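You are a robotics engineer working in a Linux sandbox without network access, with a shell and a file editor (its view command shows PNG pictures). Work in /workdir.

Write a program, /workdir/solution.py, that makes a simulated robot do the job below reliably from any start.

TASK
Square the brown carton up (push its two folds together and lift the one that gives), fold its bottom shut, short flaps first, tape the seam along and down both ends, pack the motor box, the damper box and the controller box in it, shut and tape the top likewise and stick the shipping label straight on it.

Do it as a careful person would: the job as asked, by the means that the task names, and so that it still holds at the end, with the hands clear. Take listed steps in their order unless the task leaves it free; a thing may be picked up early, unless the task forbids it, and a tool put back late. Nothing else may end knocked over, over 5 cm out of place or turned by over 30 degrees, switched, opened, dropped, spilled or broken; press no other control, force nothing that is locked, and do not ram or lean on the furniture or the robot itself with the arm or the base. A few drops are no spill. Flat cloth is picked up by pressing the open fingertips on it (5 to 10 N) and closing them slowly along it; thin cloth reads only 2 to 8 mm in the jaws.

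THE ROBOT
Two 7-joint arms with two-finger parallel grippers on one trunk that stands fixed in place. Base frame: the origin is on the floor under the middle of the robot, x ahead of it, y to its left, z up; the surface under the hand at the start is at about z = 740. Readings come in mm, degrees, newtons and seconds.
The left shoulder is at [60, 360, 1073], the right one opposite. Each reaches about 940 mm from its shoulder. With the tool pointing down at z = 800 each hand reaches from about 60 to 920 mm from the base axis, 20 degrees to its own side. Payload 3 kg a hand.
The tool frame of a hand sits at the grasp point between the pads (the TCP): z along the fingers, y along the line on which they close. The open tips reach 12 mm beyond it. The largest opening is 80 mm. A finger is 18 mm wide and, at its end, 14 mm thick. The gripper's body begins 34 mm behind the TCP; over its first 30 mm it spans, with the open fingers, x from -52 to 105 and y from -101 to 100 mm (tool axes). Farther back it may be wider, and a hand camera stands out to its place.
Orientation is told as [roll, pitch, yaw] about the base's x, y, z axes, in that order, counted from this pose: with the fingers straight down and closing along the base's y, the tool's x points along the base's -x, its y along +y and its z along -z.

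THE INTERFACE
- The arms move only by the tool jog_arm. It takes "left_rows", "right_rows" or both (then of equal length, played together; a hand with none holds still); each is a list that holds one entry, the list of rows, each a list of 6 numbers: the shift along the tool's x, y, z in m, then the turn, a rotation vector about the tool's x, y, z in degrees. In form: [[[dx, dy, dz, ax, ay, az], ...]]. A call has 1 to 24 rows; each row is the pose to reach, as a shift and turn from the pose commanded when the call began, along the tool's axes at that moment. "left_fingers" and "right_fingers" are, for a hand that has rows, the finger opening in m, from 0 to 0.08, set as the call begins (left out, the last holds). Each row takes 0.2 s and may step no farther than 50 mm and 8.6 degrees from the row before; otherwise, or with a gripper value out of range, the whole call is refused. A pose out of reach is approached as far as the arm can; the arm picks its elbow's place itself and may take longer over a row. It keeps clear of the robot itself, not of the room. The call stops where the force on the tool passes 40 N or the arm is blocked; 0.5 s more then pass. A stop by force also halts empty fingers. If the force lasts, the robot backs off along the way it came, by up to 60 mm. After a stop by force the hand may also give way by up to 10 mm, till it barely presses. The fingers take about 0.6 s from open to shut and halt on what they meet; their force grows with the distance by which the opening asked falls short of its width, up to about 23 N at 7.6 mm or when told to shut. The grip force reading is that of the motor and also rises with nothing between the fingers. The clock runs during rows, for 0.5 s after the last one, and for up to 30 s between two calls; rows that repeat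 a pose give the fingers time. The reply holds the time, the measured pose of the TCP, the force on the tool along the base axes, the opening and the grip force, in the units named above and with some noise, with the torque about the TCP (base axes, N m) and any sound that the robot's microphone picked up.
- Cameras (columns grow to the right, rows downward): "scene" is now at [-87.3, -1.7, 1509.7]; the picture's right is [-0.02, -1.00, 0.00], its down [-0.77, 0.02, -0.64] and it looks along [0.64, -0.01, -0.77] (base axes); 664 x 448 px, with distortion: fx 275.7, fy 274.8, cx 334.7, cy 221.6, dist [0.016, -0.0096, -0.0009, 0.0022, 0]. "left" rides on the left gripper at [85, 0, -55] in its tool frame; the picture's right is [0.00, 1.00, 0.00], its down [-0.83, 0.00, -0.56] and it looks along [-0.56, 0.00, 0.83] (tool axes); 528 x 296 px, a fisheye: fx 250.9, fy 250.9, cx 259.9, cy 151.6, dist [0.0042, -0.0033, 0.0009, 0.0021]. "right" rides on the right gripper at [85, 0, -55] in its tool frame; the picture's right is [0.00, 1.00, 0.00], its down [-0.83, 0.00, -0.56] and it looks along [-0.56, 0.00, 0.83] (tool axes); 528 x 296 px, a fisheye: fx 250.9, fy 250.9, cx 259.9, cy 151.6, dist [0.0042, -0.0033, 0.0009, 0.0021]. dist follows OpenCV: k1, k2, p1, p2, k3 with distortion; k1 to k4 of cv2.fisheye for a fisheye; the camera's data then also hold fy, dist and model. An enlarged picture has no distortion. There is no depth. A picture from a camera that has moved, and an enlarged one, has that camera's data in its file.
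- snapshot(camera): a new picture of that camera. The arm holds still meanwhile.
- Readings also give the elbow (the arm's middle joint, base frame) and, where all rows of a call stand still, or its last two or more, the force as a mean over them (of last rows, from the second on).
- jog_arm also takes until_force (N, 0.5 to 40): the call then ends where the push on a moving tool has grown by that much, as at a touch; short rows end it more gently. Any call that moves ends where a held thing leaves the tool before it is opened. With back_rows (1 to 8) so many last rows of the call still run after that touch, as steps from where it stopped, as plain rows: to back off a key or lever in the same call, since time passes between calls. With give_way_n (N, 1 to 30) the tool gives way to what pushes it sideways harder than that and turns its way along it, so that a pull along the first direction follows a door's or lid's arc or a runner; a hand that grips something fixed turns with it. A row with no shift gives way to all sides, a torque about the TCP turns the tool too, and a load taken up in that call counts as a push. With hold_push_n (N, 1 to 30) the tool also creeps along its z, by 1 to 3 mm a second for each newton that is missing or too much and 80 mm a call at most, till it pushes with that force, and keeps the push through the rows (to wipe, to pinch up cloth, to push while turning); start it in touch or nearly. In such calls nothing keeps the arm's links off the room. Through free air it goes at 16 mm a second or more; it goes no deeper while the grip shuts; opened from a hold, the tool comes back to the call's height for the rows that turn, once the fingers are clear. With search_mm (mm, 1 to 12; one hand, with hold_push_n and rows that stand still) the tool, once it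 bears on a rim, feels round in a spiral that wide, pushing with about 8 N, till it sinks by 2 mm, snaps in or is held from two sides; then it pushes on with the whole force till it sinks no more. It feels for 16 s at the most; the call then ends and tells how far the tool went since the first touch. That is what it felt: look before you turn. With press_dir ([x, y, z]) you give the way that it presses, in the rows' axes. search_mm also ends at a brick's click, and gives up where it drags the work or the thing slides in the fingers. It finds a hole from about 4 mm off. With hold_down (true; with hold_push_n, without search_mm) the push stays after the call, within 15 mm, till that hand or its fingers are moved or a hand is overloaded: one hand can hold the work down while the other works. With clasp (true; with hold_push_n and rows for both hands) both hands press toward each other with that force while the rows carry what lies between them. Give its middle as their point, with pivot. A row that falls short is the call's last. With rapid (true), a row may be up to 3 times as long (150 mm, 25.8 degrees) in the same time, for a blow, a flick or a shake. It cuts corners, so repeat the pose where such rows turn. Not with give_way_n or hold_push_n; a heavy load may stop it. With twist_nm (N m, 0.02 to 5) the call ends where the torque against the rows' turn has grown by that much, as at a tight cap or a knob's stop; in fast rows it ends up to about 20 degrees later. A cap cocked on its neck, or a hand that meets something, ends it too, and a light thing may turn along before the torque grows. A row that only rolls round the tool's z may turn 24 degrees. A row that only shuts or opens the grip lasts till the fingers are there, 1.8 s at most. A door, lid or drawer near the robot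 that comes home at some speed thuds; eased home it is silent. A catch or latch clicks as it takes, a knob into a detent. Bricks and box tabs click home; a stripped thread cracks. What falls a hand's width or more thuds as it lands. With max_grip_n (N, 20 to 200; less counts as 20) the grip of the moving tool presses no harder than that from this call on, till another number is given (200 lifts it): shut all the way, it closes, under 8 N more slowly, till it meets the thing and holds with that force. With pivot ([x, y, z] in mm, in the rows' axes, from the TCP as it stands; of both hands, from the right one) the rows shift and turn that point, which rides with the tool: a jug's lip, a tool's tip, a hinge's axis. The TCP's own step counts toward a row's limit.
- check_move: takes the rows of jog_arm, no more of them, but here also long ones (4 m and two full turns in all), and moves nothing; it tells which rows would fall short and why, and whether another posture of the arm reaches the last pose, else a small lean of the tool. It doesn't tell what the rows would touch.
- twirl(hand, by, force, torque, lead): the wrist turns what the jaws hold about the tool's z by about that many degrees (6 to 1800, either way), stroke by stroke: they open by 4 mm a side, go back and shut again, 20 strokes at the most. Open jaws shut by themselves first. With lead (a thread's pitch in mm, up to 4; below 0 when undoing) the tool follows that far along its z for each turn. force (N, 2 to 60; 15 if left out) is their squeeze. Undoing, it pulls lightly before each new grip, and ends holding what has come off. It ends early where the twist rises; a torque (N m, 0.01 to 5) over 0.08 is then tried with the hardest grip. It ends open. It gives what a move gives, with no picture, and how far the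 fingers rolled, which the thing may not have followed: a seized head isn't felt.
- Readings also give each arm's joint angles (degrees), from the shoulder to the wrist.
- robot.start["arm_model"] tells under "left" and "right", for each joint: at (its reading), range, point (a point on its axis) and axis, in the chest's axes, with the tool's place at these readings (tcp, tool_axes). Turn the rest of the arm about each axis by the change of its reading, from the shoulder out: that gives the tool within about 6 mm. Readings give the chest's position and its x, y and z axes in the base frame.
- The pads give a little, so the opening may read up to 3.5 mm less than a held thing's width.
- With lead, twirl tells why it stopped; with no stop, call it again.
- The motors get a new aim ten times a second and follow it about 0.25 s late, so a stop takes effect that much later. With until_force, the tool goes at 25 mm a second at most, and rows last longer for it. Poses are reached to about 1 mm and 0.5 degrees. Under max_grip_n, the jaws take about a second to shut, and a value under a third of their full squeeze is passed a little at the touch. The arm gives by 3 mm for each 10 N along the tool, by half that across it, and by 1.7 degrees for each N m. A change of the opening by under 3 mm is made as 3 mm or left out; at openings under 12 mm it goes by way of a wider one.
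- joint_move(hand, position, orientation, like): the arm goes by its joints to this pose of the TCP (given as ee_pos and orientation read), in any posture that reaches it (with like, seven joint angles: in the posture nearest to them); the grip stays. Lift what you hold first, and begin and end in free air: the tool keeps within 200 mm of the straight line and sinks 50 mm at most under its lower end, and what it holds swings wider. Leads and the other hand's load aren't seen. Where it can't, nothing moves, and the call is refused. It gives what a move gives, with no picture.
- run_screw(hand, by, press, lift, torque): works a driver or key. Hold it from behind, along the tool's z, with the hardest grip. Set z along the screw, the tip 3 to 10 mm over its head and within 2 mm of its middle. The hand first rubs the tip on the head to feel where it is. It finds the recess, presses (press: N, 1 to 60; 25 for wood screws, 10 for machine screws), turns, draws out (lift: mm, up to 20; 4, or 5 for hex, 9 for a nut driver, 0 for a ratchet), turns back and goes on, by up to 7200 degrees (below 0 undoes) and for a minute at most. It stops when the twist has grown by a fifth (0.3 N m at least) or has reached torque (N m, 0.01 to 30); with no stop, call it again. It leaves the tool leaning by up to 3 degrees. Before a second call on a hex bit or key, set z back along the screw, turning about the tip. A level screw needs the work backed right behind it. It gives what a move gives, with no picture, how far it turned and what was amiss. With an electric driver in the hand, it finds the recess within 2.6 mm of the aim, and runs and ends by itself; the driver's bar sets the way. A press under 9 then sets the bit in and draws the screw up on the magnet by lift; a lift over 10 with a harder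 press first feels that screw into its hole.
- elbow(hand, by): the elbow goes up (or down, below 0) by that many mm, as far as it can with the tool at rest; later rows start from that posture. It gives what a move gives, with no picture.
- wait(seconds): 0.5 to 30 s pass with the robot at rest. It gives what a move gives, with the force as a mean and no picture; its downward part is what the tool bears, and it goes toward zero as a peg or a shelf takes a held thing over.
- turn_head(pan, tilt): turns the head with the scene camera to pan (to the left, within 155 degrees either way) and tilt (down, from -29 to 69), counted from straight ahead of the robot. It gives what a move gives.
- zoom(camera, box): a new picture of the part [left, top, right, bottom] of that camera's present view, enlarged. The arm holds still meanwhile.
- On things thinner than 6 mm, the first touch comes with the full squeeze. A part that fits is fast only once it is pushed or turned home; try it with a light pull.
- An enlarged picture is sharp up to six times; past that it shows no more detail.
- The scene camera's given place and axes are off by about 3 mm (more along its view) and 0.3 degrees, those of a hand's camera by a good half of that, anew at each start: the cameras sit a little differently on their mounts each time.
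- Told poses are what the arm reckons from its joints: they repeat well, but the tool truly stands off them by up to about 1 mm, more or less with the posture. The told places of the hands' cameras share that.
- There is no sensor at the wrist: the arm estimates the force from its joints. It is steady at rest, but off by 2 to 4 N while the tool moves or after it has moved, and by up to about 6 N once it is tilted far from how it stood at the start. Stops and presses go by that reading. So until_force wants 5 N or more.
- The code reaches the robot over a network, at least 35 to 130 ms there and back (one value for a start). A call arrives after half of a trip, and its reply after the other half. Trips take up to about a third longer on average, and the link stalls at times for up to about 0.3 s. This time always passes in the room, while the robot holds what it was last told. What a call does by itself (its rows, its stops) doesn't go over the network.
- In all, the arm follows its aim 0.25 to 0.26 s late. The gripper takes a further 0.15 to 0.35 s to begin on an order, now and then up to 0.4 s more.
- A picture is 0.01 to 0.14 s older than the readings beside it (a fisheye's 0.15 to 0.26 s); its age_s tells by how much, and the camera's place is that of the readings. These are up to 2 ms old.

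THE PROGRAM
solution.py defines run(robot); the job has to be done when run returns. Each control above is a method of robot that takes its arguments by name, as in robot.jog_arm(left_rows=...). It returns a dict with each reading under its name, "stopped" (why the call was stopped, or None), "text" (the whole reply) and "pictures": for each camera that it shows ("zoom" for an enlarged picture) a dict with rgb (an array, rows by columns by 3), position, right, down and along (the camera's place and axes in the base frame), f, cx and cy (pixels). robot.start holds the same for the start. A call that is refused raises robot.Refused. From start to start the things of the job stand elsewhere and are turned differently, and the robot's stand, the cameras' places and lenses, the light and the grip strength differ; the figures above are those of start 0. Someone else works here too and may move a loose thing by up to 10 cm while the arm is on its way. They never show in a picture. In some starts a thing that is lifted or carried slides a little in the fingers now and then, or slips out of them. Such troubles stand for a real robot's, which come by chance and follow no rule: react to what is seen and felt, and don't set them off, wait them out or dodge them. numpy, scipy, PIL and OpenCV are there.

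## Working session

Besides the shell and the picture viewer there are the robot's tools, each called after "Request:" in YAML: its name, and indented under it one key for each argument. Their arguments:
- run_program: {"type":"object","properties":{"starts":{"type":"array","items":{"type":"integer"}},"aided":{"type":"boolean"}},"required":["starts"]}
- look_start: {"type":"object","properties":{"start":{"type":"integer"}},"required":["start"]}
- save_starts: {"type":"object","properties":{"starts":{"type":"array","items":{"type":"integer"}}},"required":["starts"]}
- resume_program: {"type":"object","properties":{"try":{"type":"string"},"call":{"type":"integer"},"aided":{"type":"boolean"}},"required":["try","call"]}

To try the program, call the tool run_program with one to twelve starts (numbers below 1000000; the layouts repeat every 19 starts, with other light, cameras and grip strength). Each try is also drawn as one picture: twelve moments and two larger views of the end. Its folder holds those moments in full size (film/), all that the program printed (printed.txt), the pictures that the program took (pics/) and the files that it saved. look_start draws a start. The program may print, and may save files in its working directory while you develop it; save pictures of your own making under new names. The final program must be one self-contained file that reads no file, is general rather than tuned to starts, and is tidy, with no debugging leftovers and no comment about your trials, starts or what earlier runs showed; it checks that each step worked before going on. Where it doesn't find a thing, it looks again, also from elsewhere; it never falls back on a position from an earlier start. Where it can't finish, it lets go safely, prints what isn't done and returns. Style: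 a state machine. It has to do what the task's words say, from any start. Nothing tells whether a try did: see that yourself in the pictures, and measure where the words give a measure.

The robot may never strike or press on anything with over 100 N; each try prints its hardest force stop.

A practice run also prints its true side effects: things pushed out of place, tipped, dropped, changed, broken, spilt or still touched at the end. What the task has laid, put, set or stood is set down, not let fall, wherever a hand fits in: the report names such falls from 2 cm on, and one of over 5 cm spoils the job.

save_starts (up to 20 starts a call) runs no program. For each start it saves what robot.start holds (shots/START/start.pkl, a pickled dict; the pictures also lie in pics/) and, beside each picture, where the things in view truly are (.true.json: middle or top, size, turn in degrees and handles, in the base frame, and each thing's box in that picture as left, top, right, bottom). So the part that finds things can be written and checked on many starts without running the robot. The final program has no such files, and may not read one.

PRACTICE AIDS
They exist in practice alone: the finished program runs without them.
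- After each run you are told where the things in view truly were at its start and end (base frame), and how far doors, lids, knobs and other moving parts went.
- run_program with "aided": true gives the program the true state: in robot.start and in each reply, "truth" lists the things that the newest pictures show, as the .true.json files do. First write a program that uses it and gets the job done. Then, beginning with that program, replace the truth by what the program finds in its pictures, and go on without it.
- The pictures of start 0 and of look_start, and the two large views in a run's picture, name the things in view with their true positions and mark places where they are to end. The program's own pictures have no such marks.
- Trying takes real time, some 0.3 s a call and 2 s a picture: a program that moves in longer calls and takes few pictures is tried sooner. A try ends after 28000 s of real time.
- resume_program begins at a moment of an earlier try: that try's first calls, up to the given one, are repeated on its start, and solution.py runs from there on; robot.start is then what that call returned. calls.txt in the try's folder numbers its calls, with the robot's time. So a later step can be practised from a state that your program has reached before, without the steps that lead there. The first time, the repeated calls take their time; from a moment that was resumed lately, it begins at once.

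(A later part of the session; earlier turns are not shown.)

```bash
cd /workdir && cat src/h_job.py | sed -n 1,420p
```

```text
# ---------------------------------------------------------------- the job

STEPS = ["square the carton", "fold the bottom shut", "tape the bottom", "turn the carton upright",
         *[f"pack the {name}" for name in BOX_SIZES], "fold the top shut", "tape the top", "stick the label on"]
TRIES = 12


class Job:
    """The state machine. Each state is a method that ends with a look at the work; what is seen picks the next."""

    def __init__(self, robot):
        self.robot = robot
        self.arms = Arms(robot)
        self.eyes = Eyes(robot, self.arms)
        self.bench = None
        self.carton = Carton(0, 0, -95, LYING, 2)
        self.outcome = None
        self.things, self.bumps, self.views = {}, [], []
        self.squaring_site = self.folding_site = self.taping_site = self.gun_home = None
        self.ways_back = {}
        self.tries, self.jammed, self.gun_away = 0, False, False
        self.done = set()

    def run(self, state):
        visits = Counter()
        while state and visits[state, len(self.done)] < TRIES:
            visits[state, len(self.done)] += 1
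            self.tries = visits[state, len(self.done)]
            try:
                state()
                state = self.next_state()
            except Exception as trouble:
                print(f"{state.__name__}: {trouble}")
                if isinstance(trouble, Slip):
                    self.ways_back = {}
                self.let_go()
                state = self.next_state() if isinstance(trouble, Moved) else self.survey
        self.let_go()
        missing = [step for step in STEPS if step not in self.done]
        print("Not done: " + ", ".join(missing) if missing else "All done.")

    def next_state(self):
        carton = self.carton
        if self.gun_away:
            return self.return_gun
        if "tape the top" in self.done:
            if "stick the label on" in self.done:
                return None
            return self.rub_label if see_label(self.views, carton) else self.lay_label
        if self.boxes_in(self.needed_room()):
            return self.clear_table
        if carton.stance == LYING:
            if abs(carton.shear - 90) < 14:
                self.done.add("square the carton")
                return self.stand_carton
            return self.square if self.can_square() else self.slide_carton
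        if carton.stance == UPRIGHT:
            self.done.add("turn the carton upright")
            if self.loose_boxes():
                return self.spread_flaps if max(carton.left, carton.right) > -28 else self.pack
        elif "tape the bottom" in self.done:
            return self.roll_over
        if min(carton.near, carton.far) < 60:
            if self.jammed or max(carton.left, carton.right) > 7:
                return self.spread_flaps if self.stands_at(self.taping_site) else self.turn_for_long_flaps
            if min(carton.left, carton.right) < -22:
                return self.raise_flaps
            return self.fold_short_flaps if self.stands_at(self.folding_site) else self.turn_for_short_flaps
        if min(carton.left, carton.right) < 32:
            return self.fold_long_flaps if self.stands_at(self.taping_site) else self.turn_for_long_flaps
        self.done.add("fold the top shut" if carton.stance == UPRIGHT else "fold the bottom shut")
        return self.tape

    def stands_at(self, site):
        return self.carton.offset(site) < 18 and abs(self.carton.yaw - site.yaw) < 5

    def can_square(self):
        things = self.obstacles(*BOX_SIZES)
        return squaring_plan(self.carton).rating(things) > min(20, squaring_plan(self.squaring_site).rating(things) - 8)

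    def loose_boxes(self):
        return [name for name in BOX_SIZES if f"pack the {name}" not in self.done]

    def boxes_in(self, room):
        return [name for name in BOX_SIZES if name in self.things and self.things[name].distance(room) < 12]

    def needed_room(self):
        return self.squaring_room() if self.carton.stance == LYING else self.working_room()

    def working_room(self):
        """The room near the table that taping, turning over and packing will take."""
        points = np.vstack([working_plan(self.taping_site).points(), hand_points(gun_grip(self.gun_home), 50)])
        return points[points[:, 2] < TABLE + 70]

    def squaring_room(self):
        """The room near the table that sliding the flat carton, squaring it and standing it up will take."""
        carton = self.carton
        site = carton if carton.shear > 20 or self.can_square() else self.squaring_site
        standing = replace(site, stance=BOTTOM_UP, shear=90)
        points = [standing.toward(self.folding_site, share).points() for share in (0, 0.5, 1)]
        points += [place.points() for place in sliding_way(carton, site, self.obstacles(*BOX_SIZES))[:-1:2]]
        if "square the carton" in self.done or abs(carton.shear - 90) < 14:
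            points += [hand_points(lifting_pose(carton, back)) for back in (0, 50)]
        else:
            points.append(squaring_plan(site).points())
        points = np.vstack(points)
        return points[points[:, 2] < TABLE + 70]

    def obstacles(self, *without):
        return [self.bench, *self.bumps] + [thing for name, thing in self.things.items() if name not in without]

    # ------------------------------------------------------------ getting there and away

    def safe_height(self):
        top = max(carton.blocks()[0].height for carton in self.shapes()[:2])
        return TABLE + max(260, top + 90)

    def overheads(self, hand, pose):
        """Poses at a safe height over another, drawn in towards the shoulder more and more."""
        high = shifted(pose, Z * max(0, self.safe_height() - hand_points(pose)[:, 2].min()))
        inward = heading(bearing(SHOULDER[hand] - pose[0]))
        options = [shifted(high, inward * way) for way in range(0, 260, 25)]
        return [option for option in options
                if Plan([(hand, option)], margin=80).rating([self.bench], 10) > 10] or options

    def approach(self, hand, pose, then=None):
        self.arms.travel(hand, self.overheads(hand, pose)[::2], then or pose)

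    def innermost_first(self, point):
        """The order in which the hands can take up places on either side of a point."""
        return sorted(HANDS, key=lambda hand: SIDE[hand] * (self.arms.aim[hand][0] - point)[1])

    def approach_both(self, pose_of, first, then):
        for hand in self.innermost_first(self.carton.at()):
            self.approach(hand, pose_of(self.carton, hand, *first), pose_of(self.carton, hand, *then))

    def rise(self, *hands):
        """Lift hands out of the work."""
        ways = {}
        for hand in hands:
            pose, top = self.arms.aim[hand], self.overheads(hand, self.arms.aim[hand])[0]
            ways[hand] = [shifted(pose, Z * (top[0] - pose[0])[2] * 0.6), top]
        self.arms.glide(**ways)

    def put_back(self, hand):
        if hand in self.ways_back:
            self.ways_back[hand]()
            del self.ways_back[hand]

    def withdraw(self, hand):
        point, axes = self.arms.aim[hand]
        if point[2] < self.safe_height() - 1:
            self.arms.grip(hand, self.arms.width(hand) + 20)
            if axes[2, 2] > -0.7:
                self.arms.shift(hand, -50 * axes[:, 2], step=15)
            self.rise(hand)

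    def let_go(self):
        """Put back what is held, open the hands and take them to rest. A hindered hand tries again after the other."""
        for last_try, hand in product((False, True), ("right", "left")):
            for step in (self.put_back, self.withdraw, self.arms.rest):
                try:
                    step(hand)
                except (Trouble, self.robot.Refused) as trouble:
                    print(f"letting go: {trouble}")
                    if last_try or isinstance(trouble, Slip):
                        self.ways_back.pop(hand, None)
                    if not last_try:
                        break

    # ------------------------------------------------------------ looking

    def view(self, hand, point, distance, azimuths, pulls=(0, 60, 120)):
        """Bring a hand's camera over a point, as near to the first of some sides as suits the arm."""
        def pose(azimuth, pull, sink):
            inward = heading(bearing(SHOULDER[hand] - point))
            return viewing_pose(point + pull * inward, distance - sink, azimuth)

        (azimuth, pull, sink), _ = choose(
            list(product(azimuths, pulls, (0, 60))), lambda option: Plan([(hand, pose(*option))]), [self.bench],
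            lambda option: 0.25 * abs(option[0] - azimuths[0]) + 0.2 * (option[1] + option[2]))
        self.arms.travel(hand, [pose(azimuth + SIDE[hand] * more, pull, sink) for more in (0, 15, 30)])

    def overviews(self):
        """Views of the table: the scene camera's and, as long as more are wanted, the hands'."""
        self.arms.rest(*HANDS)
        yield self.eyes.overview()
        for hand, ahead, across in (("left", 200, 180), ("right", 250, 600), ("right", 200, 300)):
            point = np.array([self.bench.front + ahead, self.bench.left - across, TABLE])
            self.view(hand, point, 520, [SIDE[hand] * side for side in (100, 130, 160)])
            picture = self.eyes.close_up(hand, point, 420)
            self.arms.rest(hand)
            yield picture

    def look_round(self):
        """Find the carton and the loose things, wherever they are. What has stayed put is known better already."""
        wanted = [CARTON, GUN, LABEL] + self.loose_boxes()
        for picture in self.overviews():
            self.bench = self.bench or see_bench(picture)
            for name in list(wanted):
                try:
                    if name == CARTON:
                        self.carton, self.outcome = spot_carton(picture, self.bench, self.shapes()), None
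                    else:
                        seen = spot(name, picture, self.bench)
                        if name not in self.things or seen.offset(self.things[name]) > 15:
                            self.things[name] = seen
                    wanted.remove(name)
                except Lost:
                    pass
            if not wanted:
                break
        if self.carton.stance == UPRIGHT:
            wanted += self.boxes_in(self.carton.spread(grid(range(-80, 81, 20), (-40, 0, 40), (10,))))
        self.things = {name: thing for name, thing in self.things.items() if name not in wanted}
        if CARTON in wanted or wanted and self.taping_site is None:
            raise Lost("not to be found: " + ", ".join(wanted))

    def found(self, name):
        if name not in self.things:
            raise Lost(f"the {name} is not to be found")
        return self.things[name]

    def shapes(self):
        """What the carton may be like: as the work in hand is to leave it, or as it was last seen."""
        shapes = [self.outcome, self.carton] if self.outcome else [self.carton]
        if self.carton.stance == LYING:
            shapes += [replace(self.carton, shear=shear) for shear in (2, 25, 45, 65, 88) if shear != self.carton.shear]
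        return shapes

    def look_at_carton(self):
        """Measure the carton with both hand cameras."""
        outline = self.shapes()[0].blocks()[0]
        middle = outline.at(up=outline.height / 2)
        for hand in self.innermost_first(middle):
            self.view(hand, middle, 440, [SIDE[hand] * side for side in (100, 115, 130, 145, 85)])
        self.views = [self.eyes.close_up(hand, middle, 240) for hand in HANDS]
        self.carton, self.outcome = see_carton(self.views, self.shapes()), None

    def look_down_at(self, hand, name, pose):
        """Measure a thing from above the pose that is to take it."""
        hover = shifted(pose, 150 * Z)
        self.approach(hand, hover, pose)
        self.arms.move(hand, hover, grip=80)
        expected = self.things[name]
        picture = self.eyes.close_up(hand, expected.at(up=40), 190 if name == GUN else 110)
        self.things[name] = seen = see(name, picture, expected)
        if seen.offset(expected) > 20 or abs(seen.yaw - expected.yaw) > 15:
            raise Moved(f"the {name} has moved")
        return seen

    # ------------------------------------------------------------ boxes

    def reach_for(self, name, hand, pose, opening):
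        """Go the last of the way to a box warily. A place where the hand is stopped is avoided from then on."""
        try:
            self.arms.move(hand, pose, step=8, mode=WARY)
        except Trouble:
            self.bumps.append(bump(self.arms.aim[hand], opening, self.obstacles(name) + [self.carton]))
            raise

    def take_box(self, hand, name, box, hold):
        self.things[name] = box
        box = self.look_down_at(hand, name, box_grip(box, *hold))
        grip = box_grip(box, *hold)
        self.arms.move(hand, shifted(grip, 40 * Z), grip=jaw_opening(box))
        self.reach_for(name, hand, grip, jaw_opening(box))
        if not -11 < self.arms.grip(hand, 0) - box.width < 7:
            raise Trouble(f"the {name} is not in the hand")
        if self.tries < 6 and see(name, self.eyes.close_up(hand, box.at(up=20), 80), box).offset(box) > 7:
            raise Trouble(f"the {name} is not held at the right place")
        return grip

    def release_box(self, hand, box):
        self.arms.grip(hand, box.width + 13)
        self.arms.shift(hand, 20 * Z, step=8)
        self.bumps = []

    def park(self, names, room):
        """Move one of some boxes, or else one that hems them in, out of the room that is needed now."""
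        span = range(-100, 101, 25)
        near = np.vstack([self.things[name].spread(grid(span, span, (0,))) for name in names])
        neighbours = [name for name in self.boxes_in(near) if name not in names]
        for least, (boxes, kept_free) in product((16, 4), ((names, room), (neighbours, np.vstack([room, near])))):
            if (any(self.carry_off(name, kept_free, least) for name in boxes)
                    or any(self.nudge(name, kept_free, least) for name in boxes)
                    or any(self.slide_aside(name, kept_free) for name in boxes)):
                return
        raise Trouble("a box is hemmed in")

    def carry_off(self, name, room, least):
        """Carry a box out of some room, if that can be done; best to where it is handy later."""
        things = self.obstacles(name) + [self.carton]
        ways = [(hand, *choose_taking(hand, self.things[name], things)) for hand in ("right", "left")]
        ways = sorted((way for way in ways if way[3] > least), key=lambda way: -min(25, way[3]))
        later = np.vstack([room, self.working_room()])
        demands = (later, 25, 42, True), (later, 16, 30, True), (later, 16, 30, False), (room, 10, 30, False)
        for demand, (hand, box, hold, _) in product(demands, ways):
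            spot = self.free_spot(name, hand, box, hold, *demand)
            if spot:
                self.carry(name, hand, box, hold, spot)
                return True
        return False

    def free_spot(self, name, hand, box, hold, room, least, apart, handy):
        bench, things = self.bench, self.obstacles(name) + [self.carton]
        packing = packing_carton(self.taping_site), self.obstacles(name)
        working_room = self.working_room()
        others = [self.things[other] for other in BOX_SIZES if other in self.things and other != name]
        spots = [replace(box, x=x, y=y, yaw=yaw) for x in bench.front + np.arange(40, 420, 15)
                 for y in bench.left - np.arange(30, 880, 15) for yaw in range(-135, 181, 45)
                 if hand == "right" or y > -150]
        spots.sort(key=lambda spot: spot.offset(box) + 0.2 * abs(wrap(spot.yaw - box.yaw)))
        for spot in spots:
            outline = spot.points()
            if not (bench.holds(spot) and spot.distance(room) > 6 + min(least, 16)
                    and clearance(outline, others) > apart and clearance(outline, things) > 14):
                continue
            then_standing = [self.folding_site] if spot.distance(working_room) < 12 else []
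            if (taking_plan(hand, spot, hold).rating(things + then_standing, least) > least
                    and (not handy or packing_grip(name, spot, *packing)[1] > 22)
                    and Plan([(hand, pose) for pose in carrying_way(hand, box, spot, hold, things)]).rating([], 0) > 0):
                return spot
        return None

    def carry(self, name, hand, box, hold, spot):
        self.arms.rest(OTHER[hand])
        grip = self.take_box(hand, name, box, hold)
        spot = self.things[name].toward(spot, 1)
        way = carrying_way(hand, self.things[name], spot, hold, self.obstacles(name) + [self.carton])
        goal = box_grip(spot, *hold)
        self.ways_back[hand] = lambda: self.arms.move(hand, way[0], grip, step=15)
        self.arms.move(hand, *way, shifted(goal, 20 * Z), step=25)
        self.ways_back = {}
        self.arms.lower(hand, goal)
        self.release_box(hand, spot)
        self.things[name] = spot
        self.rise(hand)

    def nudge(self, name, room, least):
        """Push a box that cannot be carried off away from what hems it in, if that can be done."""
        arms, things = self.arms, self.obstacles(name) + [self.carton]
        raking = choose_raking(self.things[name], room, self.bench, things, least)
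        if raking is None:
            return False
        hand, hold, start, goal = raking
        arms.rest(OTHER[hand])
        error = self.look_down_at(hand, name, raking_pose(start, *hold)).at() - start.at()
        start, goal = start.moved(error), goal.moved(error)
        gap = max((4, 7, 10), key=lambda gap: min(
            gap - 2, clearance(hand_points(raking_pose(start, *hold, gap), 0), things)))
        arms.move(hand, raking_pose(start, *hold, gap, 60), grip=0)
        self.reach_for(name, hand, raking_pose(start, *hold, gap), 0)
        self.reach_for(name, hand, raking_pose(goal, *hold), 0)
        arms.move(hand, raking_pose(goal, *hold, 5), raking_pose(goal, *hold, 5, 40), step=10)
        self.things[name] = replace(self.things[name], x=goal.x, y=goal.y)
        self.rise(hand)
        self.look_down_at(hand, name, raking_pose(goal, *hold))
        return True

    def slide_aside(self, name, room):
        """Slide the carton away from a box that it hems in, if it has a flap to take it by."""
        carton = self.carton
        if carton.stance not in (BOTTOM_UP, UPRIGHT) or carton.left > 10:
            return False
        place = choose_aside(carton, self.things[name], room, self.bench, self.obstacles(name))
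        if place is None or place.offset(carton) + abs(place.yaw - carton.yaw) < 20:
            return False
        self.turn_carton(place)
        return True

    # ------------------------------------------------------------ states

    def survey(self):
        """Find everything anew. The first time, true the scene camera by the hands' and share out the table."""
        self.look_round()
        rough = self.carton
        self.look_at_carton()
        if self.taping_site is None:
            self.eyes.scene_error += np.clip(rough.at(SHORT / 2) - self.carton.at(SHORT / 2), -20, 20)
            carton, self.bench, self.things = self.carton, None, {}
            self.look_round()
            self.carton, self.gun_home = carton, self.things[GUN]
            self.squaring_site, self.folding_site, self.taping_site = choose_sites(
                carton, self.bench, self.obstacles(*BOX_SIZES))

    def clear_table(self):
        room = self.needed_room()
        self.park(self.boxes_in(room), room)
        if not self.boxes_in(room):
            self.look_at_carton()

    def slide_carton(self):
        """Bring the flat carton to where both hands can get at its folds; one hand only if the other cannot reach."""
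        arms, carton, site, things = self.arms, self.carton, self.squaring_site, self.obstacles()
        way = sliding_way(carton, site, self.obstacles(*BOX_SIZES))[::2]
        holds = {"left": choose_pressing("left", way, things, [(-75, -25), (-40, -40), (-60, -90), (0, -90)]),
                 "right": choose_pressing("right", way, things, [(215, -25), (185, 25)])}
        if min(rating for _, rating in holds.values()) < 8:
            way = [carton.moved(share * (site.at(SHORT / 2) - carton.at(SHORT / 2))) for share in (0, 0.4, 0.8)]
            holds = {"right": choose_pressing("right", way, things, [(75, -25), (120, -25)])}
            arms.rest("left")

        def pressing(*keys):
            return {hand: [pressing_pose(place, *hold, up) for place, up in keys] for hand, (hold, _) in holds.items()}

        for hand in self.innermost_first(carton.at(SHORT / 2)):
            if hand in holds:
                self.approach(hand, *pressing((carton, 0))[hand])
        arms.glide(**pressing((carton, 80), (carton, 12)), grip=0)
        arms.glide(**pressing((carton, -5)), step=4)
        self.outcome = way[-1]
        arms.glide(**pressing(*[(place, -5) for place in way[1:]]), step=7, swing=2)
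        arms.glide(**pressing((way[-1], 15)), step=6)
        self.rise(*holds)
        self.look_at_carton()

    def square(self):
```

```bash
cd /workdir && cat src/h_job.py | sed -n 420,810p
```

```text
    def square(self):
        """Push the two folds together, lift the one that gives and swing it past square."""
        arms, carton, start = self.arms, self.carton, self.carton.shear

        def raising(*keys):
            return [raising_pose(carton, *key) for key in keys]

        poses = {"left": backing_pose(carton, start, 10), "right": raising_pose(carton, start, -14)}
        for hand in self.innermost_first(carton.at(SHORT / 2)):
            self.approach(hand, poses[hand])
        arms.glide(left=[backing_pose(carton, start, 10, up) for up in (100, 25)],
                   right=raising((start, -14, 100), (start, -14, 25)), grip=80)
        arms.glide(left=[backing_pose(carton, start, 10)], right=raising((start, -14)), step=5, mode=WARY)
        arms.move("left", backing_pose(carton, start), step=5)
        if start < 8:
            self.break_folds()
        else:
            arms.move("right", *raising((start, -14, -4), (start, 2, -4)), step=5)
        keys = [(shear, 120 / shear) for shear in (20, 32, 45, 60, 70, 76) if shear > (start if start > 8 else 40)]
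        if keys:
            arms.glide(left=[backing_pose(carton, shear) for shear, _ in keys], right=raising(*keys), step=7)
        arms.press("right", 22, *[arms.aim["right"]] * 20)
        self.outcome = replace(carton, shear=85)
        arms.move("left", *[backing_pose(carton, *key) for key in ((90, 12, 20), (90, 60, 110), (45, 190, 260))])
        for force, shears in ((22, (max(start, 76), 84, 92, 100)), (10, (100, 105, 110, 115, 120, 125))):
            poses = raising(*[(shear,) for shear in shears])
            arms.press("right", force, *[shifted(pose, arms.aim["right"][0] - poses[0][0]) for pose in poses], step=7)
        arms.move("right", *raising((135,)), step=4)
        self.robot.wait(seconds=8)
        arms.move("right", *raising((120, 0, 4), (105, 0, 6), (90, -3, 8), (80, -8, 25)), step=8)
        self.rise("right")
        self.look_at_carton()

    def break_folds(self):
        """Squeeze the flat carton and lift its right fold; the push eases if the walls part."""
        arms, carton = self.arms, self.carton

        def push(*keys, step):
            arms.move("right", *[raising_pose(carton, *key) for key in keys], step=step)
            return arms.force("right") @ carton.e

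        for up in (0, -1.5, 1.5):
            if push((2, -14, up), (2, 22, up), step=4) > 12:
                if push((6, 22, up), (10, 19, up), (15, 15), (20, 11), (30, 8), step=6) < 16:
                    return
                push((15, 15), (2, 15, up), step=8)
            push((2, -14, up), step=6)
        raise Trouble("neither fold gives")

    def stand_carton(self):
        """Lift the squared carton by a flap and stand it bottom up."""
        arms, carton, site = self.arms, self.carton, self.folding_site
        way = choose_tipping(carton, site, self.obstacles())
        arms.rest("right")
        self.approach("left", lifting_pose(carton, 60), lifting_pose(carton))
        arms.move("left", lifting_pose(carton, 60), grip=36)
        arms.move("left", lifting_pose(carton), step=12, mode=WARY)
        self.pinch()
        self.outcome = replace(site, shear=carton.shear)
        arms.move("left", *way[:-1], step=18, swing=5)
        arms.move("left", way[-1], step=4)
        self.unpinch()
        self.look_at_carton()

    def pinch(self):
        if not 0.8 < self.arms.grip("left", 0) < 8:
            raise Trouble("the flap is not in the hand")

    def unpinch(self):
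        self.arms.grip("left", 30)
        self.arms.shift("left", -45 * self.arms.aim["left"][1][:, 2], step=15)
        self.rise("left")

    def turn_carton(self, site):
        """Slide the open carton to a site by its left flap."""
        carton = self.carton
        self.outcome = goal = carton.toward(site, 1)
        self.arms.rest("right")
        self.approach("left", pinching_pose(carton, 50))
        self.arms.move("left", pinching_pose(carton, 50), grip=44)
        self.arms.move("left", pinching_pose(carton), step=12, mode=WARY)
        self.pinch()
        self.arms.move("left", *[pinching_pose(carton.toward(goal, share)) for share in np.linspace(0, 1, 6)[1:]],
                       step=8, swing=3)
        self.unpinch()
        self.look_at_carton()

    def turn_for_short_flaps(self):
        self.turn_carton(self.folding_site)

    def turn_for_long_flaps(self):
        self.turn_carton(self.taping_site)

    def fold_short_flaps(self):
        """Fold both short flaps well past flat, so that they stay down. They jam on a long flap that leans in."""
        arms, carton = self.arms, self.carton
        self.approach_both(short_flap_pose, (0, 110, 15, 25), (60, 60))
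        arms.move_both(short_flap_pose, carton, (0, 110, 15, 25), grip=80, step=25)
        arms.move_both(short_flap_pose, carton, (0, 60, 15, 15), step=10, mode=WARY)
        self.jammed = True
        arms.move_both(short_flap_pose, carton, (0, 60), (20, 60), (40, 60), step=5, mode=WARY)
        self.jammed = False
        arms.move_both(short_flap_pose, carton, (60, 60), (80, 60), (90, 57, 20), (100, 52, 25), (105, 40, 20),
                       (115, 32), (135, 30, 10), (150, 30, 8), (161, 30, 5), step=5.5)
        self.robot.wait(seconds=4)
        self.carton = replace(carton, near=86, far=86)
        arms.move_both(short_flap_pose, carton, (135, 30, 10), (120, 30), (90, 30), (45, 45), (0, 80, 15, 20), step=10)
        self.rise(*HANDS)
        self.look_at_carton()

    def swing_long_flaps(self, goal, rest):
        """Push both long flaps in to an angle, from which they spring back to another."""
        arms, carton = self.arms, self.carton
        start = min(carton.left, carton.right, 0) - 22
        self.outcome = replace(carton, left=rest, right=rest)
        self.approach_both(long_flap_pose, (start, 105), (goal,))
        arms.move_both(long_flap_pose, carton, (start, 105), grip=60, step=20)
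        arms.move_both(long_flap_pose, carton, (start,), step=10, mode=WARY)
        arms.move_both(long_flap_pose, carton, *[(angle,) for angle in np.linspace(start, goal, 9)[1:]], step=5.5)
        self.robot.wait(seconds=3)
        back = rest - 15
        arms.move_both(long_flap_pose, carton, *[(angle,) for angle in np.linspace(goal, back, 4)[1:]],
                       (back - 10, 100), step=10)
        self.rise(*HANDS)
        self.look_at_carton()

    def fold_long_flaps(self):
        self.swing_long_flaps(86, 50)

    def raise_flaps(self):
        self.swing_long_flaps(6, -7)

    def tape(self):
        """Tape the upper seam, unless it is seen to be taped."""
        if not self.is_taped():
            self.use_gun()
            self.look_at_carton()
            if not self.is_taped():
                raise Trouble("the tape has gaps")
        if self.carton.stance == UPRIGHT:
            self.carton = replace(self.carton, left=90, right=90, sealed=True)
        self.done.add("tape the top" if self.carton.stance == UPRIGHT else "tape the bottom")

    def is_taped(self):
        carton = self.carton
        if min(carton.left, carton.right) < 72:
            return False
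        far_end = carton.at(LONG / 2, 0, carton.rim - 20)
        self.arms.rest("left")
        self.view("right", far_end, 260, [carton.yaw - aside for aside in (30, 45, 60)], pulls=[0])
        back = self.eyes.close_up("right", far_end, 110)
        self.arms.rest("right")
        return see_tape([self.eyes.close_up("scene", carton.at(up=carton.rim), 170), *self.views, back], carton)

    def use_gun(self):
        """Hold the long flaps down, fetch the gun, lay the tape and put the gun back."""
        arms, carton = self.arms, self.carton
        self.gun_home = self.look_down_at("right", GUN, gun_grip(self.found(GUN), lean=0))
        self.approach("left", seam_holding_pose(carton, 70), seam_holding_pose(carton, 0))
        arms.move("left", seam_holding_pose(carton, 75), grip=78)
        arms.move("left", seam_holding_pose(carton, -4), step=6)
        grip = self.take_gun(self.gun_home)
        beside = shifted(taping_pose(carton, 560 - carton.x, 45), -130 * carton.n)
        arms.move("right", shifted(grip, 70 * Z), shifted(grip, 190 * Z + min(0, 560 - grip[0][0]) * X), beside,
                  taping_pose(carton, 150, 35), step=25, swing=5)
        self.lay_tape()
        arms.move("left", side_holding_pose(carton, 30), side_holding_pose(carton, 120, 60), step=20)
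        self.put_back("right")
        self.rise(*HANDS)

    def return_gun(self):
        """Bring the gun back to its place after it has slipped from the hand."""
        self.arms.rest("left")
        gun = self.look_down_at("right", GUN, gun_grip(self.found(GUN), lean=0))
        if gun.hub_side:
            return self.topple_gun(gun)
        if gun.offset(self.gun_home) > 20 or abs(gun.yaw - self.gun_home.yaw) > 12:
            self.take_gun(gun)
            self.put_back("right")
        self.gun_away = False
        self.rise("right")

    def topple_gun(self, gun):
        """Tilt the standing gun past its balance, so that it comes to lie on its plate."""
        arms = self.arms
        arms.move("right", toppling_pose(gun, 0, 50))
        arms.move("right", toppling_pose(gun, 0), step=10, mode=WARY)
        arms.grip("right", 0)
        arms.move("right", *[toppling_pose(gun, tilt) for tilt in (15, 30, 45)], step=8)
        arms.grip("right", 80)
        arms.move("right", toppling_pose(gun, 45, 60), step=10)
        del self.things[GUN]
        self.rise("right")
        self.look_round()

    def take_gun(self, gun):
        """A finger first pushes the gun a little by its roll, so that it is held at just the right place."""
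        arms, pushed = self.arms, gun.moved(6 * gun.e)
        arms.move("right", shifted(gun_grip(gun, 14, 15), 45 * Z), grip=46)
        arms.move("right", gun_grip(gun, 14, 15), step=10, mode=WARY)
        arms.grip("right", 28)
        arms.move("right", gun_grip(pushed, 0, 15), gun_grip(pushed), step=3, swing=2)
        if not 17 < arms.grip("right", 0) < 27:
            raise Trouble("the tape gun is not in the hand")
        self.gun_away, self.ways_back["right"] = True, self.lay_gun
        del self.things[GUN]
        return gun_grip(pushed)

    def lay_tape(self):
        """Run the roller up the far end, along the seam and down the near end."""
        arms, carton, handle, longer = self.arms, self.carton, self.arms.width("right"), 0

        def roll(*keys, **how):
            """Take the roller through some places; tell whether tape was heard to come off the roll."""
            arms.heard.clear()
            arms.move("right", *[taping_pose(carton, *key, longer=longer) for key in keys], **how)
            if arms.width("right") > handle + 3:
                raise Trouble("the tape gun has twisted in the hand")
            return arms.heard["rip"]

        def press_on(end, heights, tilt):
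            """The jaws can keep up little force across the handle, so press afresh at each height of an end wall."""
            along = 114
            for up in heights:
                while not roll((end * 127, up + 3, tilt), *[(end * along, up, tilt)] * 2, step=4):
                    along -= 3
                    if along < 105:
                        return False
            return True

        roll((137, 0), (137, -45), step=20)
        if not press_on(1, (-48, -27, -6), 0):
            raise Trouble("the tape does not take")
        self.outcome = replace(carton, left=90, right=90, near=90, far=90)
        roll((117, 8), (115, 15), (102, 15), step=3)
        longer = arms.bear_down("right", 9) + 7
        if longer < -6:
            raise Trouble("the roller has missed the carton's top")
        roll((55, 8), step=5)
        arms.move("left", seam_holding_pose(carton, 30), side_holding_pose(carton, 60, 56),
                  side_holding_pose(carton, 20), grip=60)
        arms.move("left", side_holding_pose(carton, -5), step=4)
        roll((0, 6.5, 24), (-70, 3.5, 50), (-112, 3.5, 50), step=6, swing=3)
        roll((-124, 6.5, 55), (-131, 0, 62), (-131, -8, 70), step=3, swing=3)
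        press_on(-1, (-10, -29, -48), 70)
        roll((-135, -46, 70), (-160, -20, 45), (-170, 60, 25), step=8)

    def lay_gun(self):
        grip = gun_grip(self.gun_home)
        self.arms.shift("right", 60 * Z, step=20)
        self.arms.move("right", shifted(grip, 220 * Z), shifted(grip, 30 * Z), step=30, swing=5)
        self.arms.lower("right", shifted(grip, Z / 2))
        self.arms.grip("right", 50)
        self.arms.shift("right", -50 * grip[1][:, 2], step=20)
        self.things[GUN], self.gun_away = self.gun_home, False

    def roll_over(self):
        """Clasp the carton and roll it a quarter turn away, twice, so that it stands on its bottom."""
        arms, carton = self.arms, self.carton
        site = rolled_site(self.taping_site, ON_END if carton.stance == BOTTOM_UP else UPRIGHT)
        goal, flaps = carton.toward(site, 1), 90 if site.stance == ON_END else 0

        def rolling(start, hand, roll, *key):
            return clasping_pose(start.toward(goal, min(1, roll / 45)), hand, roll, *key)

        self.approach_both(rolling, (0, 0, 50), (0, 0, 0))
        arms.move_both(rolling, carton, (0, 100, 50), (0, 0, 15), grip=50 if carton.stance == BOTTOM_UP else 70)
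        arms.move_both(rolling, carton, (0, 0, -4), step=4)
        self.outcome = replace(site, left=flaps, right=flaps, near=flaps, far=flaps)
        arms.move_both(rolling, carton, *[(roll, 10, -4) for roll in range(0, 91, 10)], step=10, swing=4)
        arms.move_both(rolling, carton, (90, -0.5, -4), (90, -0.5, 12), step=3.5)
        arms.move_both(rolling, carton, (90, 20, 50))
        self.rise(*HANDS)
        self.look_at_carton()

    def spread_flaps(self):
        """Bend the long flaps outward, to make room for the hand."""
        arms, carton = self.arms, self.carton
        start = -np.clip(max(carton.left, carton.right), 0, 20)
        self.outcome, self.jammed = replace(carton, left=-39, right=-39), False
        self.approach_both(spreading_pose, (start, 110, 14), (40, 58))
        arms.move_both(spreading_pose, carton, (start, 110, 14), grip=60, step=20)
        arms.move_both(spreading_pose, carton, (start, 60, 14), step=10, mode=WARY)
        arms.move_both(spreading_pose, carton, (20, 60), (40, 58), (60, 55), (80, 55), step=6)
        arms.move_both(spreading_pose, carton, (50, 58), (20, 62), (10, 100, 5), step=15)
        self.rise(*HANDS)
        self.look_at_carton()

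    def pack(self):
        """Put the next box into the carton, unless it is seen there; first move it if the hand has no room."""
        name, site = self.loose_boxes()[0], packing_carton(self.taping_site)
        if not see_packed(name, self.views, self.carton):
            carton = self.carton if self.stands_at(site) else site
            box, rating = packing_grip(name, self.found(name), carton, self.obstacles(name))
            if rating < (20 if self.tries < 4 else 3):
                return self.park([name], self.working_room())
            if carton is site:
                return self.turn_carton(site)
            self.put_in(name, box)
            self.look_at_carton()
            if not see_packed(name, self.views, self.carton):
                raise Trouble(f"the {name} is not in the carton")
        self.things.pop(name, None)
        self.done.add(f"pack the {name}")

    def put_in(self, name, box):
        arms, carton, berth = self.arms, self.carton, BERTHS[name]
        arms.rest("left")
        grip = self.take_box("right", name, box, berth.hold)
        box = self.things[name]
        way, goal = packing_way(name, box, carton), box_grip(packed_box(name, box, carton), *berth.hold)
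        over = way[-1]
        aside = shifted(goal, berth.sidestep * carton.n)
        way_in = [shifted(over, -60 * Z), shifted(aside, 70 * Z)]
        self.ways_back["right"] = lambda: arms.move("right", way[0], grip, step=15)
        arms.move("right", *way, step=30)
        self.ways_back = {}
        arms.raise_elbow("right")
        arms.move("right", *way_in, step=15)
        arms.move("right", shifted(aside, 35 * Z), shifted(goal, 20 * Z), shifted(goal, 12 * Z), step=6)
        arms.lower("right", goal)
        self.release_box("right", box)
        arms.move("right", *way_in[::-1], over, step=14)
        self.rise("right")

    def lay_label(self):
        """Peel the label off its feeder, lay one end down and let go once the left hand presses on that."""
        arms, carton = self.arms, self.carton
        pinch = choose_pinch(self.found(LABEL), self.obstacles(LABEL) + [carton])
        target = stuck_label(carton)
        arms.rest("left")
        label = self.look_down_at("right", LABEL, peeling_pose(self.things[LABEL], pinch, 48, 4))

        def peeling(*keys):
            return [peeling_pose(label, pinch, *key) for key in keys]

        def laying(*keys):
            return [laying_pose(target, pinch, *key) for key in keys]

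        def dabbing(*keys):
            return [dabbing_pose(target, *key) for key in keys]

        arms.move("right", *peeling((90, 20)), grip=36)
        arms.move("right", *peeling((75, 3), (40, 3), (19 + 31 * cos(pinch.pitch), 31 * sin(pinch.pitch))), step=6)
        arms.grip("right", 0)
        arms.move("right", *peeling((38, 45), (45, 80), (70, 130)), step=8)
        self.rise("right")
        arms.travel("right", laying((61, 190), (100, 220)), *laying((88, 42)))
        self.approach("left", *dabbing((-170, 150, 60), (-42, 0, 0)))
        arms.move("left", *dabbing((-130, 80, 50)), grip=16)
        arms.move("right", *laying((58, 108)), step=15)
        arms.move("right", *laying((58, 88), (70, 66), (88, 42)), step=4)
        arms.move("left", *dabbing((-60, 10, 20), (-42, 0, 10)), step=15)
        arms.move("left", *dabbing((-42, 0, -3)), step=3)
        arms.grip("right", 30)
        arms.move("right", *laying((112, 38), (135, 45)), step=4)
        arms.shift("right", 60 * Z, 120 * Z - 220 * target.n - 80 * target.e)
        arms.rest("right")
        arms.move("left", *dabbing((-42, 0, 12)), step=4)
        self.rise("left")
        self.look_at_carton()

    def rub_label(self):
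        """Press the label on all over."""
        arms, label = self.arms, see_label(self.views, self.carton)
        arms.rest("right")
        self.approach("left", dabbing_pose(label, -40, 0, 0))
        arms.move("left", dabbing_pose(label, -40, 0, 25), grip=0)
        for place in product((-40, 0, 40), (0, 26, -26)):
            way_down = [dabbing_pose(label, *place, up) for up in (14, 8, 4, 1, -1)]
            arms.move("left", shifted(arms.aim["left"], 12 * Z), *way_down, step=15)
            arms.bear_down("left", 10)
        self.rise("left")
        self.look_at_carton()
        label = see_label(self.views, self.carton)
        if label is None:
            raise Trouble("the label has come off")
        if abs(label.yaw - self.carton.yaw) > 5:
            print("The label is askew.")
        self.done.add("stick the label on")


def run(robot):
    job = Job(robot)
    job.run(job.survey)
```

```bash
cd /workdir && cat src/g_eyes.py; ls runs/121_start184 runs/121_start184/pics | tail -70
```

```text
# ---------------------------------------------------------------- seeing

CAMERA_PLACE = np.array([85.0, 0, -55])
CAMERA_AXES = np.array([[0, 1, 0], [-0.827, 0, -0.562], [-0.562, 0, 0.827]])
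CARTON, TAPE, GUN, LABEL = "carton", "tape", "tape gun", "shipping label"

# Hue, its tolerance and least strength, counted from the colour of the table.
TINTS = {CARTON: (-58, 11, 0.24), TAPE: (-60, 9, 0.6), GUN: (-8, 13, 0.5), "motor box": (133, 22, 0.25),
         "damper box": (-80, 10, 0.48), "controller box": (-143, 22, 0.33)}


class Lost(Trouble):
    """A thing is not where it was looked for."""


class Moved(Trouble):
    """A thing was found elsewhere than the plan had it."""


class View:
    """A picture without distortion, and where it was taken from."""

    def __init__(self, picture, table_tint=None):
        self.origin = np.array(picture["position"])
        self.axes = np.array([picture["right"], picture["down"], picture["along"]])
        self.f, self.centre = picture["f"], np.array([picture["cx"], picture["cy"]])
        levels = np.log(cv2.GaussianBlur(picture["rgb"].astype(np.float32), (0, 0), 0.8) + 4)
        self.light = levels[..., 1]
        self.pixels = np.dstack(np.indices(self.light.shape)[::-1])
        tint = levels[..., [0, 2]] - levels[..., [1]]
        self.table_tint = self.find_table_tint(tint) if table_tint is None else table_tint
        red, blue = np.moveaxis(tint - self.table_tint, 2, 0)
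        self.hue, self.strength = np.degrees(np.arctan2(blue, red)), np.hypot(red, blue)

    def find_table_tint(self, tint):
        """Of the greys at table height the table's is the bluest."""
        greys = tint[self.within((400, 800), (-600, 200)) & (np.abs(tint).max(2) < 0.3)]
        if len(greys) < 500:
            raise Lost("the table is not in view")
        blueness = greys[:, 1] - greys[:, 0]
        return np.median(greys[np.abs(blueness - np.percentile(blueness, 75)) < 0.04], axis=0)

    def project(self, points):
        rays = (points - self.origin) @ self.axes.T
        return rays[..., :2] / np.maximum(rays[..., 2:], 5) * self.f + self.centre

    def lift(self, pixels, up=0):
        """The points at a height over the table that pixels show."""
        rays = (pixels - self.centre) / self.f @ self.axes[:2] + self.axes[2]
        return self.origin + rays * (TABLE + up - self.origin[2]) / np.minimum(rays[..., 2:], -1e-3)

    def within(self, xs, ys, up=0):
        x, y, _ = np.moveaxis(self.lift(self.pixels, up), 2, 0)
        return (x > xs[0]) & (x < xs[1]) & (y > ys[0]) & (y < ys[1])

    def scale(self, point):
        return self.f / ((point - self.origin) @ self.axes[2])

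    def cover(self, solids):
        """The pixels that some convex solids would cover."""
        mask = np.zeros(self.light.shape, np.uint8)
        for solid in solids:
            cv2.fillConvexPoly(mask, cv2.convexHull((self.project(solid) * 16).astype(np.int32)), 1, shift=4)
        return mask

    def tinted(self, name):
        hue, tolerance, strength = TINTS[name]
        return (np.abs(wrap(self.hue - hue)) < tolerance) & (self.strength > strength)

    def table(self):
        return self.strength < 0.05

    def white(self):
        return (self.strength < 0.22) & (self.light > np.percentile(self.light[self.table()], 60) + 0.25)

    def clue(self, name, where=True, convex=False):
        """For each pixel: 1 where it shows the thing, -1 where it does not, 0 where it may hide it."""
        if name == LABEL:
            return np.where(closed(self.white() & where, 5), 1, -1).astype(np.float32)
        own, plain = self.tinted(name), self.strength < TINTS[name][2]
        own &= where
        if convex or name in BOX_SIZES:
            own = filled(own & largest_patch(closed(opened(own, 2), self.f // 25)))
            plain |= self.tinted(CARTON) & ~self.tinted(TAPE)
        return np.where(own, 1, np.where(plain, -1, 0)).astype(np.float32)

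    def carton_clue(self, expected):
        """Tape may be on the carton or on a roll beside it; what is packed or stuck on is part of the carton."""
        clue = self.clue(CARTON, convex=expected.sealed)
        if expected.stance == UPRIGHT:
            clue[binary_fill_holes(clue > 0)] = 1
        if not expected.sealed:
            clue[opened(self.tinted(TAPE), 5)] = 0
        return clue


def closed(mask, size):
    return cv2.morphologyEx(mask.astype(np.uint8), cv2.MORPH_CLOSE, np.ones((int(size),) * 2)) > 0


def opened(mask, size):
    return cv2.morphologyEx(mask.astype(np.uint8), cv2.MORPH_OPEN, np.ones((int(size),) * 2)) > 0


def largest_patch(mask):
    _, patches, stats, _ = cv2.connectedComponentsWithStats(mask.astype(np.uint8), connectivity=4)
    return patches == 1 + stats[1:, cv2.CC_STAT_AREA].argmax() if len(stats) > 1 else mask


def filled(mask):
    hull = np.zeros(mask.shape, np.uint8)
    if mask.any():
        cv2.fillConvexPoly(hull, cv2.convexHull(cv2.findNonZero(mask.astype(np.uint8))), 1)
    return hull > 0


class Fit:
    """Matches a thing's outline to the clues in some views."""

    def __init__(self, name, views, clues=None):
        self.name, self.views = name, views
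        self.clues = [cv2.GaussianBlur(clue, (0, 0), 1.2) for clue in clues or [view.clue(name) for view in views]]

    def score(self, thing):
        solids = thing.solids()
        return sum(float(cv2.multiply(clue, view.cover(solids), dtype=cv2.CV_32F).sum())
                   for view, clue in zip(self.views, self.clues))

    def improve(self, thing, steps, halvings):
        """Pattern search over some of a thing's fields."""
        best = self.score(thing)
        for scale in 0.5 ** np.arange(halvings + 1):
            for _ in range(12):
                before = best
                for (name, step), sign in product(steps.items(), (1, -1)):
                    trial = replace(thing, **{name: getattr(thing, name) + sign * step * scale})
                    score = self.score(trial)
                    if score > best + 2 * step * scale:
                        thing, best = trial, score
                if best == before:
                    break
        return thing

    def best(self, guesses, steps, halvings):
        rough = [self.improve(guess, steps, 1) for guess in guesses]
        return self.improve(max(rough, key=self.score), steps, halvings)

    def match(self, thing):
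        """The share of the telling pixels in and near the outline that agree with it, in the worst view."""
        shares = []
        for view, clue in zip(self.views, self.clues):
            cover = view.cover(thing.solids())
            near = cv2.dilate(cover, np.ones((3, 3)), iterations=int(np.sqrt(cover.sum()) / 12)) > cover
            inside = clue[cover > 0]
            agreed, against = (inside > 0.3).sum(), (inside < -0.3).sum() + (clue[near] > 0.3).sum()
            shares.append(agreed / max(agreed + against, 0.3 * cover.sum(), 1))
        return min(shares)

    def checked(self, thing, least):
        if self.match(thing) < least:
            raise Lost(f"the {self.name} is not to be seen")
        return thing


def density(view, mask, size):
    """The share of a mask in a square of some size on the table, round each pixel."""
    return cv2.blur(mask.astype(np.float32), (int(size * view.scale(np.array([600, -150, TABLE]))),) * 2)


def peak(view, values, up):
    return view.lift(view.pixels.reshape(-1, 2)[values.argmax()], up)[:2]


def see_bench(view):
    table = opened(view.table() & ~view.white() & view.within((200, 1100), (-800, 500)), 3)
    table &= largest_patch(closed(table | opened(view.tinted(CARTON), 9), 7))
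    x, y, _ = view.lift(view.pixels[table]).T
    front, left = np.percentile(x, 0.3) - 2, np.percentile(y, 99.7) + 4
    white = opened(view.white(), 3)
    border = white & ~np.roll(white, -1, axis=0) & np.roll(view.table() & ~white, -4, axis=0)
    foot = view.lift(view.pixels[border & view.within((front + 300, front + 600), (left - 780, left - 220))])
    if len(foot) < 50:
        raise Lost("the leaflet is not to be seen")
    lines = [(yaw, depth) for yaw in np.arange(-15, 15.5, 1) for depth in (foot @ heading(yaw))[::5]]
    yaw, depth = max(lines, key=lambda line: (np.abs(foot @ heading(line[0]) - line[1]) < 4).sum())
    ends = np.percentile(foot[np.abs(foot @ heading(yaw) - depth) < 5] @ heading(yaw + 90), (1, 99))
    middle = depth * heading(yaw) + ends.mean() * heading(yaw + 90)
    return Bench(front, left, Block(*middle[:2], yaw, 0, max(420, 830 - np.ptp(ends)), 265))


def on_bench(view, bench, up):
    return view.within((bench.front - 40, bench.front + 560), (bench.left - 980, bench.left + 110), up)


def spot(name, view, bench):
    """Find the gun, the label or a box anywhere on the table."""
    clue = view.clue(name, on_bench(view, bench, 30))
    if name == LABEL:
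        dark = view.light < np.median(view.light[view.table()]) - 0.4
        place = peak(view, density(view, clue > 0, 65) ** 2 * density(view, dark & view.table(), 150), 75)
        guesses = [Label(*place, yaw) for yaw in (140, 180, 220)]
    elif name == GUN:
        place = peak(view, density(view, clue > 0, 65), 55)
        guesses = [Gun(*(place - along * heading(yaw)[:2]), yaw) for yaw in range(-60, 61, 30) for along in (36, -89)]
    else:
        place = peak(view, density(view, clue > 0, 70), 25)
        guesses = [Block(*place, yaw, *BOX_SIZES[name]) for yaw in (0, 45, 90, 135)]
    fit = Fit(name, [view], [clue])
    steps = dict(x=8, y=8, yaw=10)
    thing = fit.best(guesses, steps, 3)
    if fit.match(thing) < 0.75:
        thing = fit.best(thing.guises(), steps, 3)
    return fit.checked(thing, 0.85 if name == LABEL else 0.5)


def see(name, view, expected):
    """Measure the gun, the label or a box from near by."""
    near = view.within((expected.x - 200, expected.x + 200), (expected.y - 110, expected.y + 110), 40)
    fit = Fit(name, [view], [view.clue(name, near)])
    fits = [fit.best([replace(guise, yaw=guise.yaw + angle) for angle in (0, -15, 15)], dict(x=4, y=4, yaw=4), 4)
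            for guise in expected.guises()]
    return fit.checked(max(fits, key=fit.score), 0.75)


def spot_carton(view, bench, expected):
    """Find the carton anywhere on the table, in one of some expected shapes."""
    card = opened(view.tinted(CARTON) & ~view.tinted(TAPE), 3)
    patch = largest_patch(card & on_bench(view, bench, 0))
    if patch.sum() < 500:
        raise Lost("the carton is not to be seen")
    guesses = []
    for carton, angle in product(expected, (0, -30, 30)):
        carton = replace(carton, yaw=carton.yaw + angle)
        outline = carton.blocks()[0]
        shift = view.lift(view.pixels[patch].mean(0), outline.height / 2) - outline.at()
        guesses.append(carton.moved(shift))
    fit = Fit(CARTON, [view], [view.carton_clue(expected[-1])])
    return fit.checked(fit.best(guesses, dict(x=16, y=16, yaw=8), 3), 0.7)


def see_carton(views, expected):
    """Measure the carton from two sides; it should be much like one of those expected."""
    fit = Fit(CARTON, views, [view.carton_clue(expected[-1]) for view in views])
    steps = dict(x=6, y=6, yaw=3)
    carton = fit.best(expected, steps, 1)
    if carton.shear > 2 and carton.stance != ON_END:
        steps["shear"] = 4
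    if carton.stance in (BOTTOM_UP, UPRIGHT) and not carton.sealed:
        steps.update(left=8, right=8)
        for flap in ("left", "right", "near", "far"):
            carton = max((replace(carton, **{flap: getattr(carton, flap) + change}) for change in range(-90, 91, 15)),
                         key=lambda trial: fit.score(trial) - 8 * abs(getattr(trial, flap) - getattr(carton, flap)))
    return fit.checked(fit.improve(carton, steps, 4), 0.85)


def see_tape(views, carton):
    """Whether tape covers the seam, the near end in the first view and the far end in the last.

    Each stretch of it is redder than the card beside it.
    """
    def redness(view, along, across, up):
        patch = view.cover([carton.spread(grid(along, across, carton.rim + np.array(up)))]) > 0
        return np.median(view.strength[patch] * cos(view.hue[patch])) if patch.any() else np.nan

    def taped(view, along, up):
        bare = np.mean([redness(view, along, across, up) for across in ((36, 60), (-60, -36))])
        return redness(view, along, (-8, 8), up) > bare + 0.08

    seam = all(any(taped(view, (along, along + 20), (2,)) for view in views) for along in range(-100, 100, 20))
    return seam and all(taped(view, (end * (LONG / 2 + CARD),), up)
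                        for view, end in ((views[0], -1), (views[-1], 1)) for up in ((-12, -24), (-24, -36)))


def see_label(views, carton):
    """Measure the label on top of the carton, if it is there."""
    tops = [view.cover(carton.part(0, 0, LONG + 10, SHORT + 20, 0, carton.rim).solids()) > 0 for view in views]
    fit = Fit(LABEL, views, [np.where(filled(opened(view.white() & top, 3)), 1, -1).astype(np.float32)
                             for view, top in zip(views, tops)])
    label = fit.improve(stuck_label(carton), dict(x=8, y=8, yaw=4), 4)
    return label if fit.match(label) > 0.6 else None


def see_packed(name, views, carton):
    """Whether a few square centimetres of a box's colour show in the carton's mouth."""
    mouth = carton.part(0, 0, LONG, SHORT, 0, carton.rim).solids()
    return any((opened(view.tinted(name), 3) * view.cover(mouth)).sum() > 300 * view.scale(carton.at(up=50)) ** 2
               for view in views)


class Eyes:
    """Takes enlarged pictures of places in the room."""

    def __init__(self, robot, arms):
        self.robot, self.arms = robot, arms
        self.cameras = robot.start["pictures"]
        self.table_tints = {}
        self.scene_error = np.zeros(3)

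    def close_up(self, name, point, radius):
        camera = self.cameras[name]
        if name in HANDS:
            origin, axes = self.arms.pose(name)
            ray = CAMERA_AXES @ (axes.T @ (point - origin) - CAMERA_PLACE)
            pixel = unit(ray[:2]) * np.arccos(unit(ray)[2])
            reach = radius / np.linalg.norm(ray)
        else:
            ray = np.array([camera["right"], camera["down"], camera["along"]]) @ (point - camera["position"])
            pixel, reach = ray[:2] / ray[2], radius / ray[2]
        corners = camera["f"] * (pixel + [[-reach], [reach]]) + (camera["cx"], camera["cy"])
        box = np.clip(corners, 0, np.array(camera["rgb"].shape[1::-1]) - 1)
        picture = self.robot.zoom(camera=name, box=box.astype(int).ravel().tolist())["pictures"]["zoom"]
        view = View(picture, self.table_tints.get(name))
        self.table_tints[name] = view.table_tint
        if name == "scene":
            view.origin -= self.scene_error
        return view

    def overview(self):
        return self.close_up("scene", np.array([620, -180, TABLE]), 450)
331_zoom.json
331_zoom.png
334_zoom.json
334_zoom.png
335_zoom.json
335_zoom.png
339_zoom.json
339_zoom.png
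344_zoom.json
344_zoom.png
347_zoom.json
347_zoom.png
348_zoom.json
348_zoom.png
352_zoom.json
352_zoom.png
356_zoom.json
356_zoom.png
359_zoom.json
359_zoom.png
360_zoom.json
360_zoom.png
365_zoom.json
365_zoom.png
369_zoom.json
369_zoom.png
372_zoom.json
372_zoom.png
373_zoom.json
373_zoom.png
377_zoom.json
377_zoom.png
381_zoom.json
381_zoom.png
385_zoom.json
385_zoom.png
386_zoom.json
386_zoom.png
390_zoom.json
390_zoom.png
394_zoom.json
394_zoom.png
397_zoom.json
397_zoom.png
398_zoom.json
398_zoom.png
402_zoom.json
402_zoom.png
406_zoom.json
406_zoom.png
410_zoom.json
410_zoom.png
411_zoom.json
411_zoom.png
415_zoom.json
415_zoom.png
419_zoom.json
419_zoom.png
422_zoom.json
422_zoom.png
423_zoom.json
423_zoom.png
427_zoom.json
427_zoom.png
431_zoom.json
431_zoom.png
435_zoom.json
435_zoom.png
436_zoom.json
436_zoom.png
```

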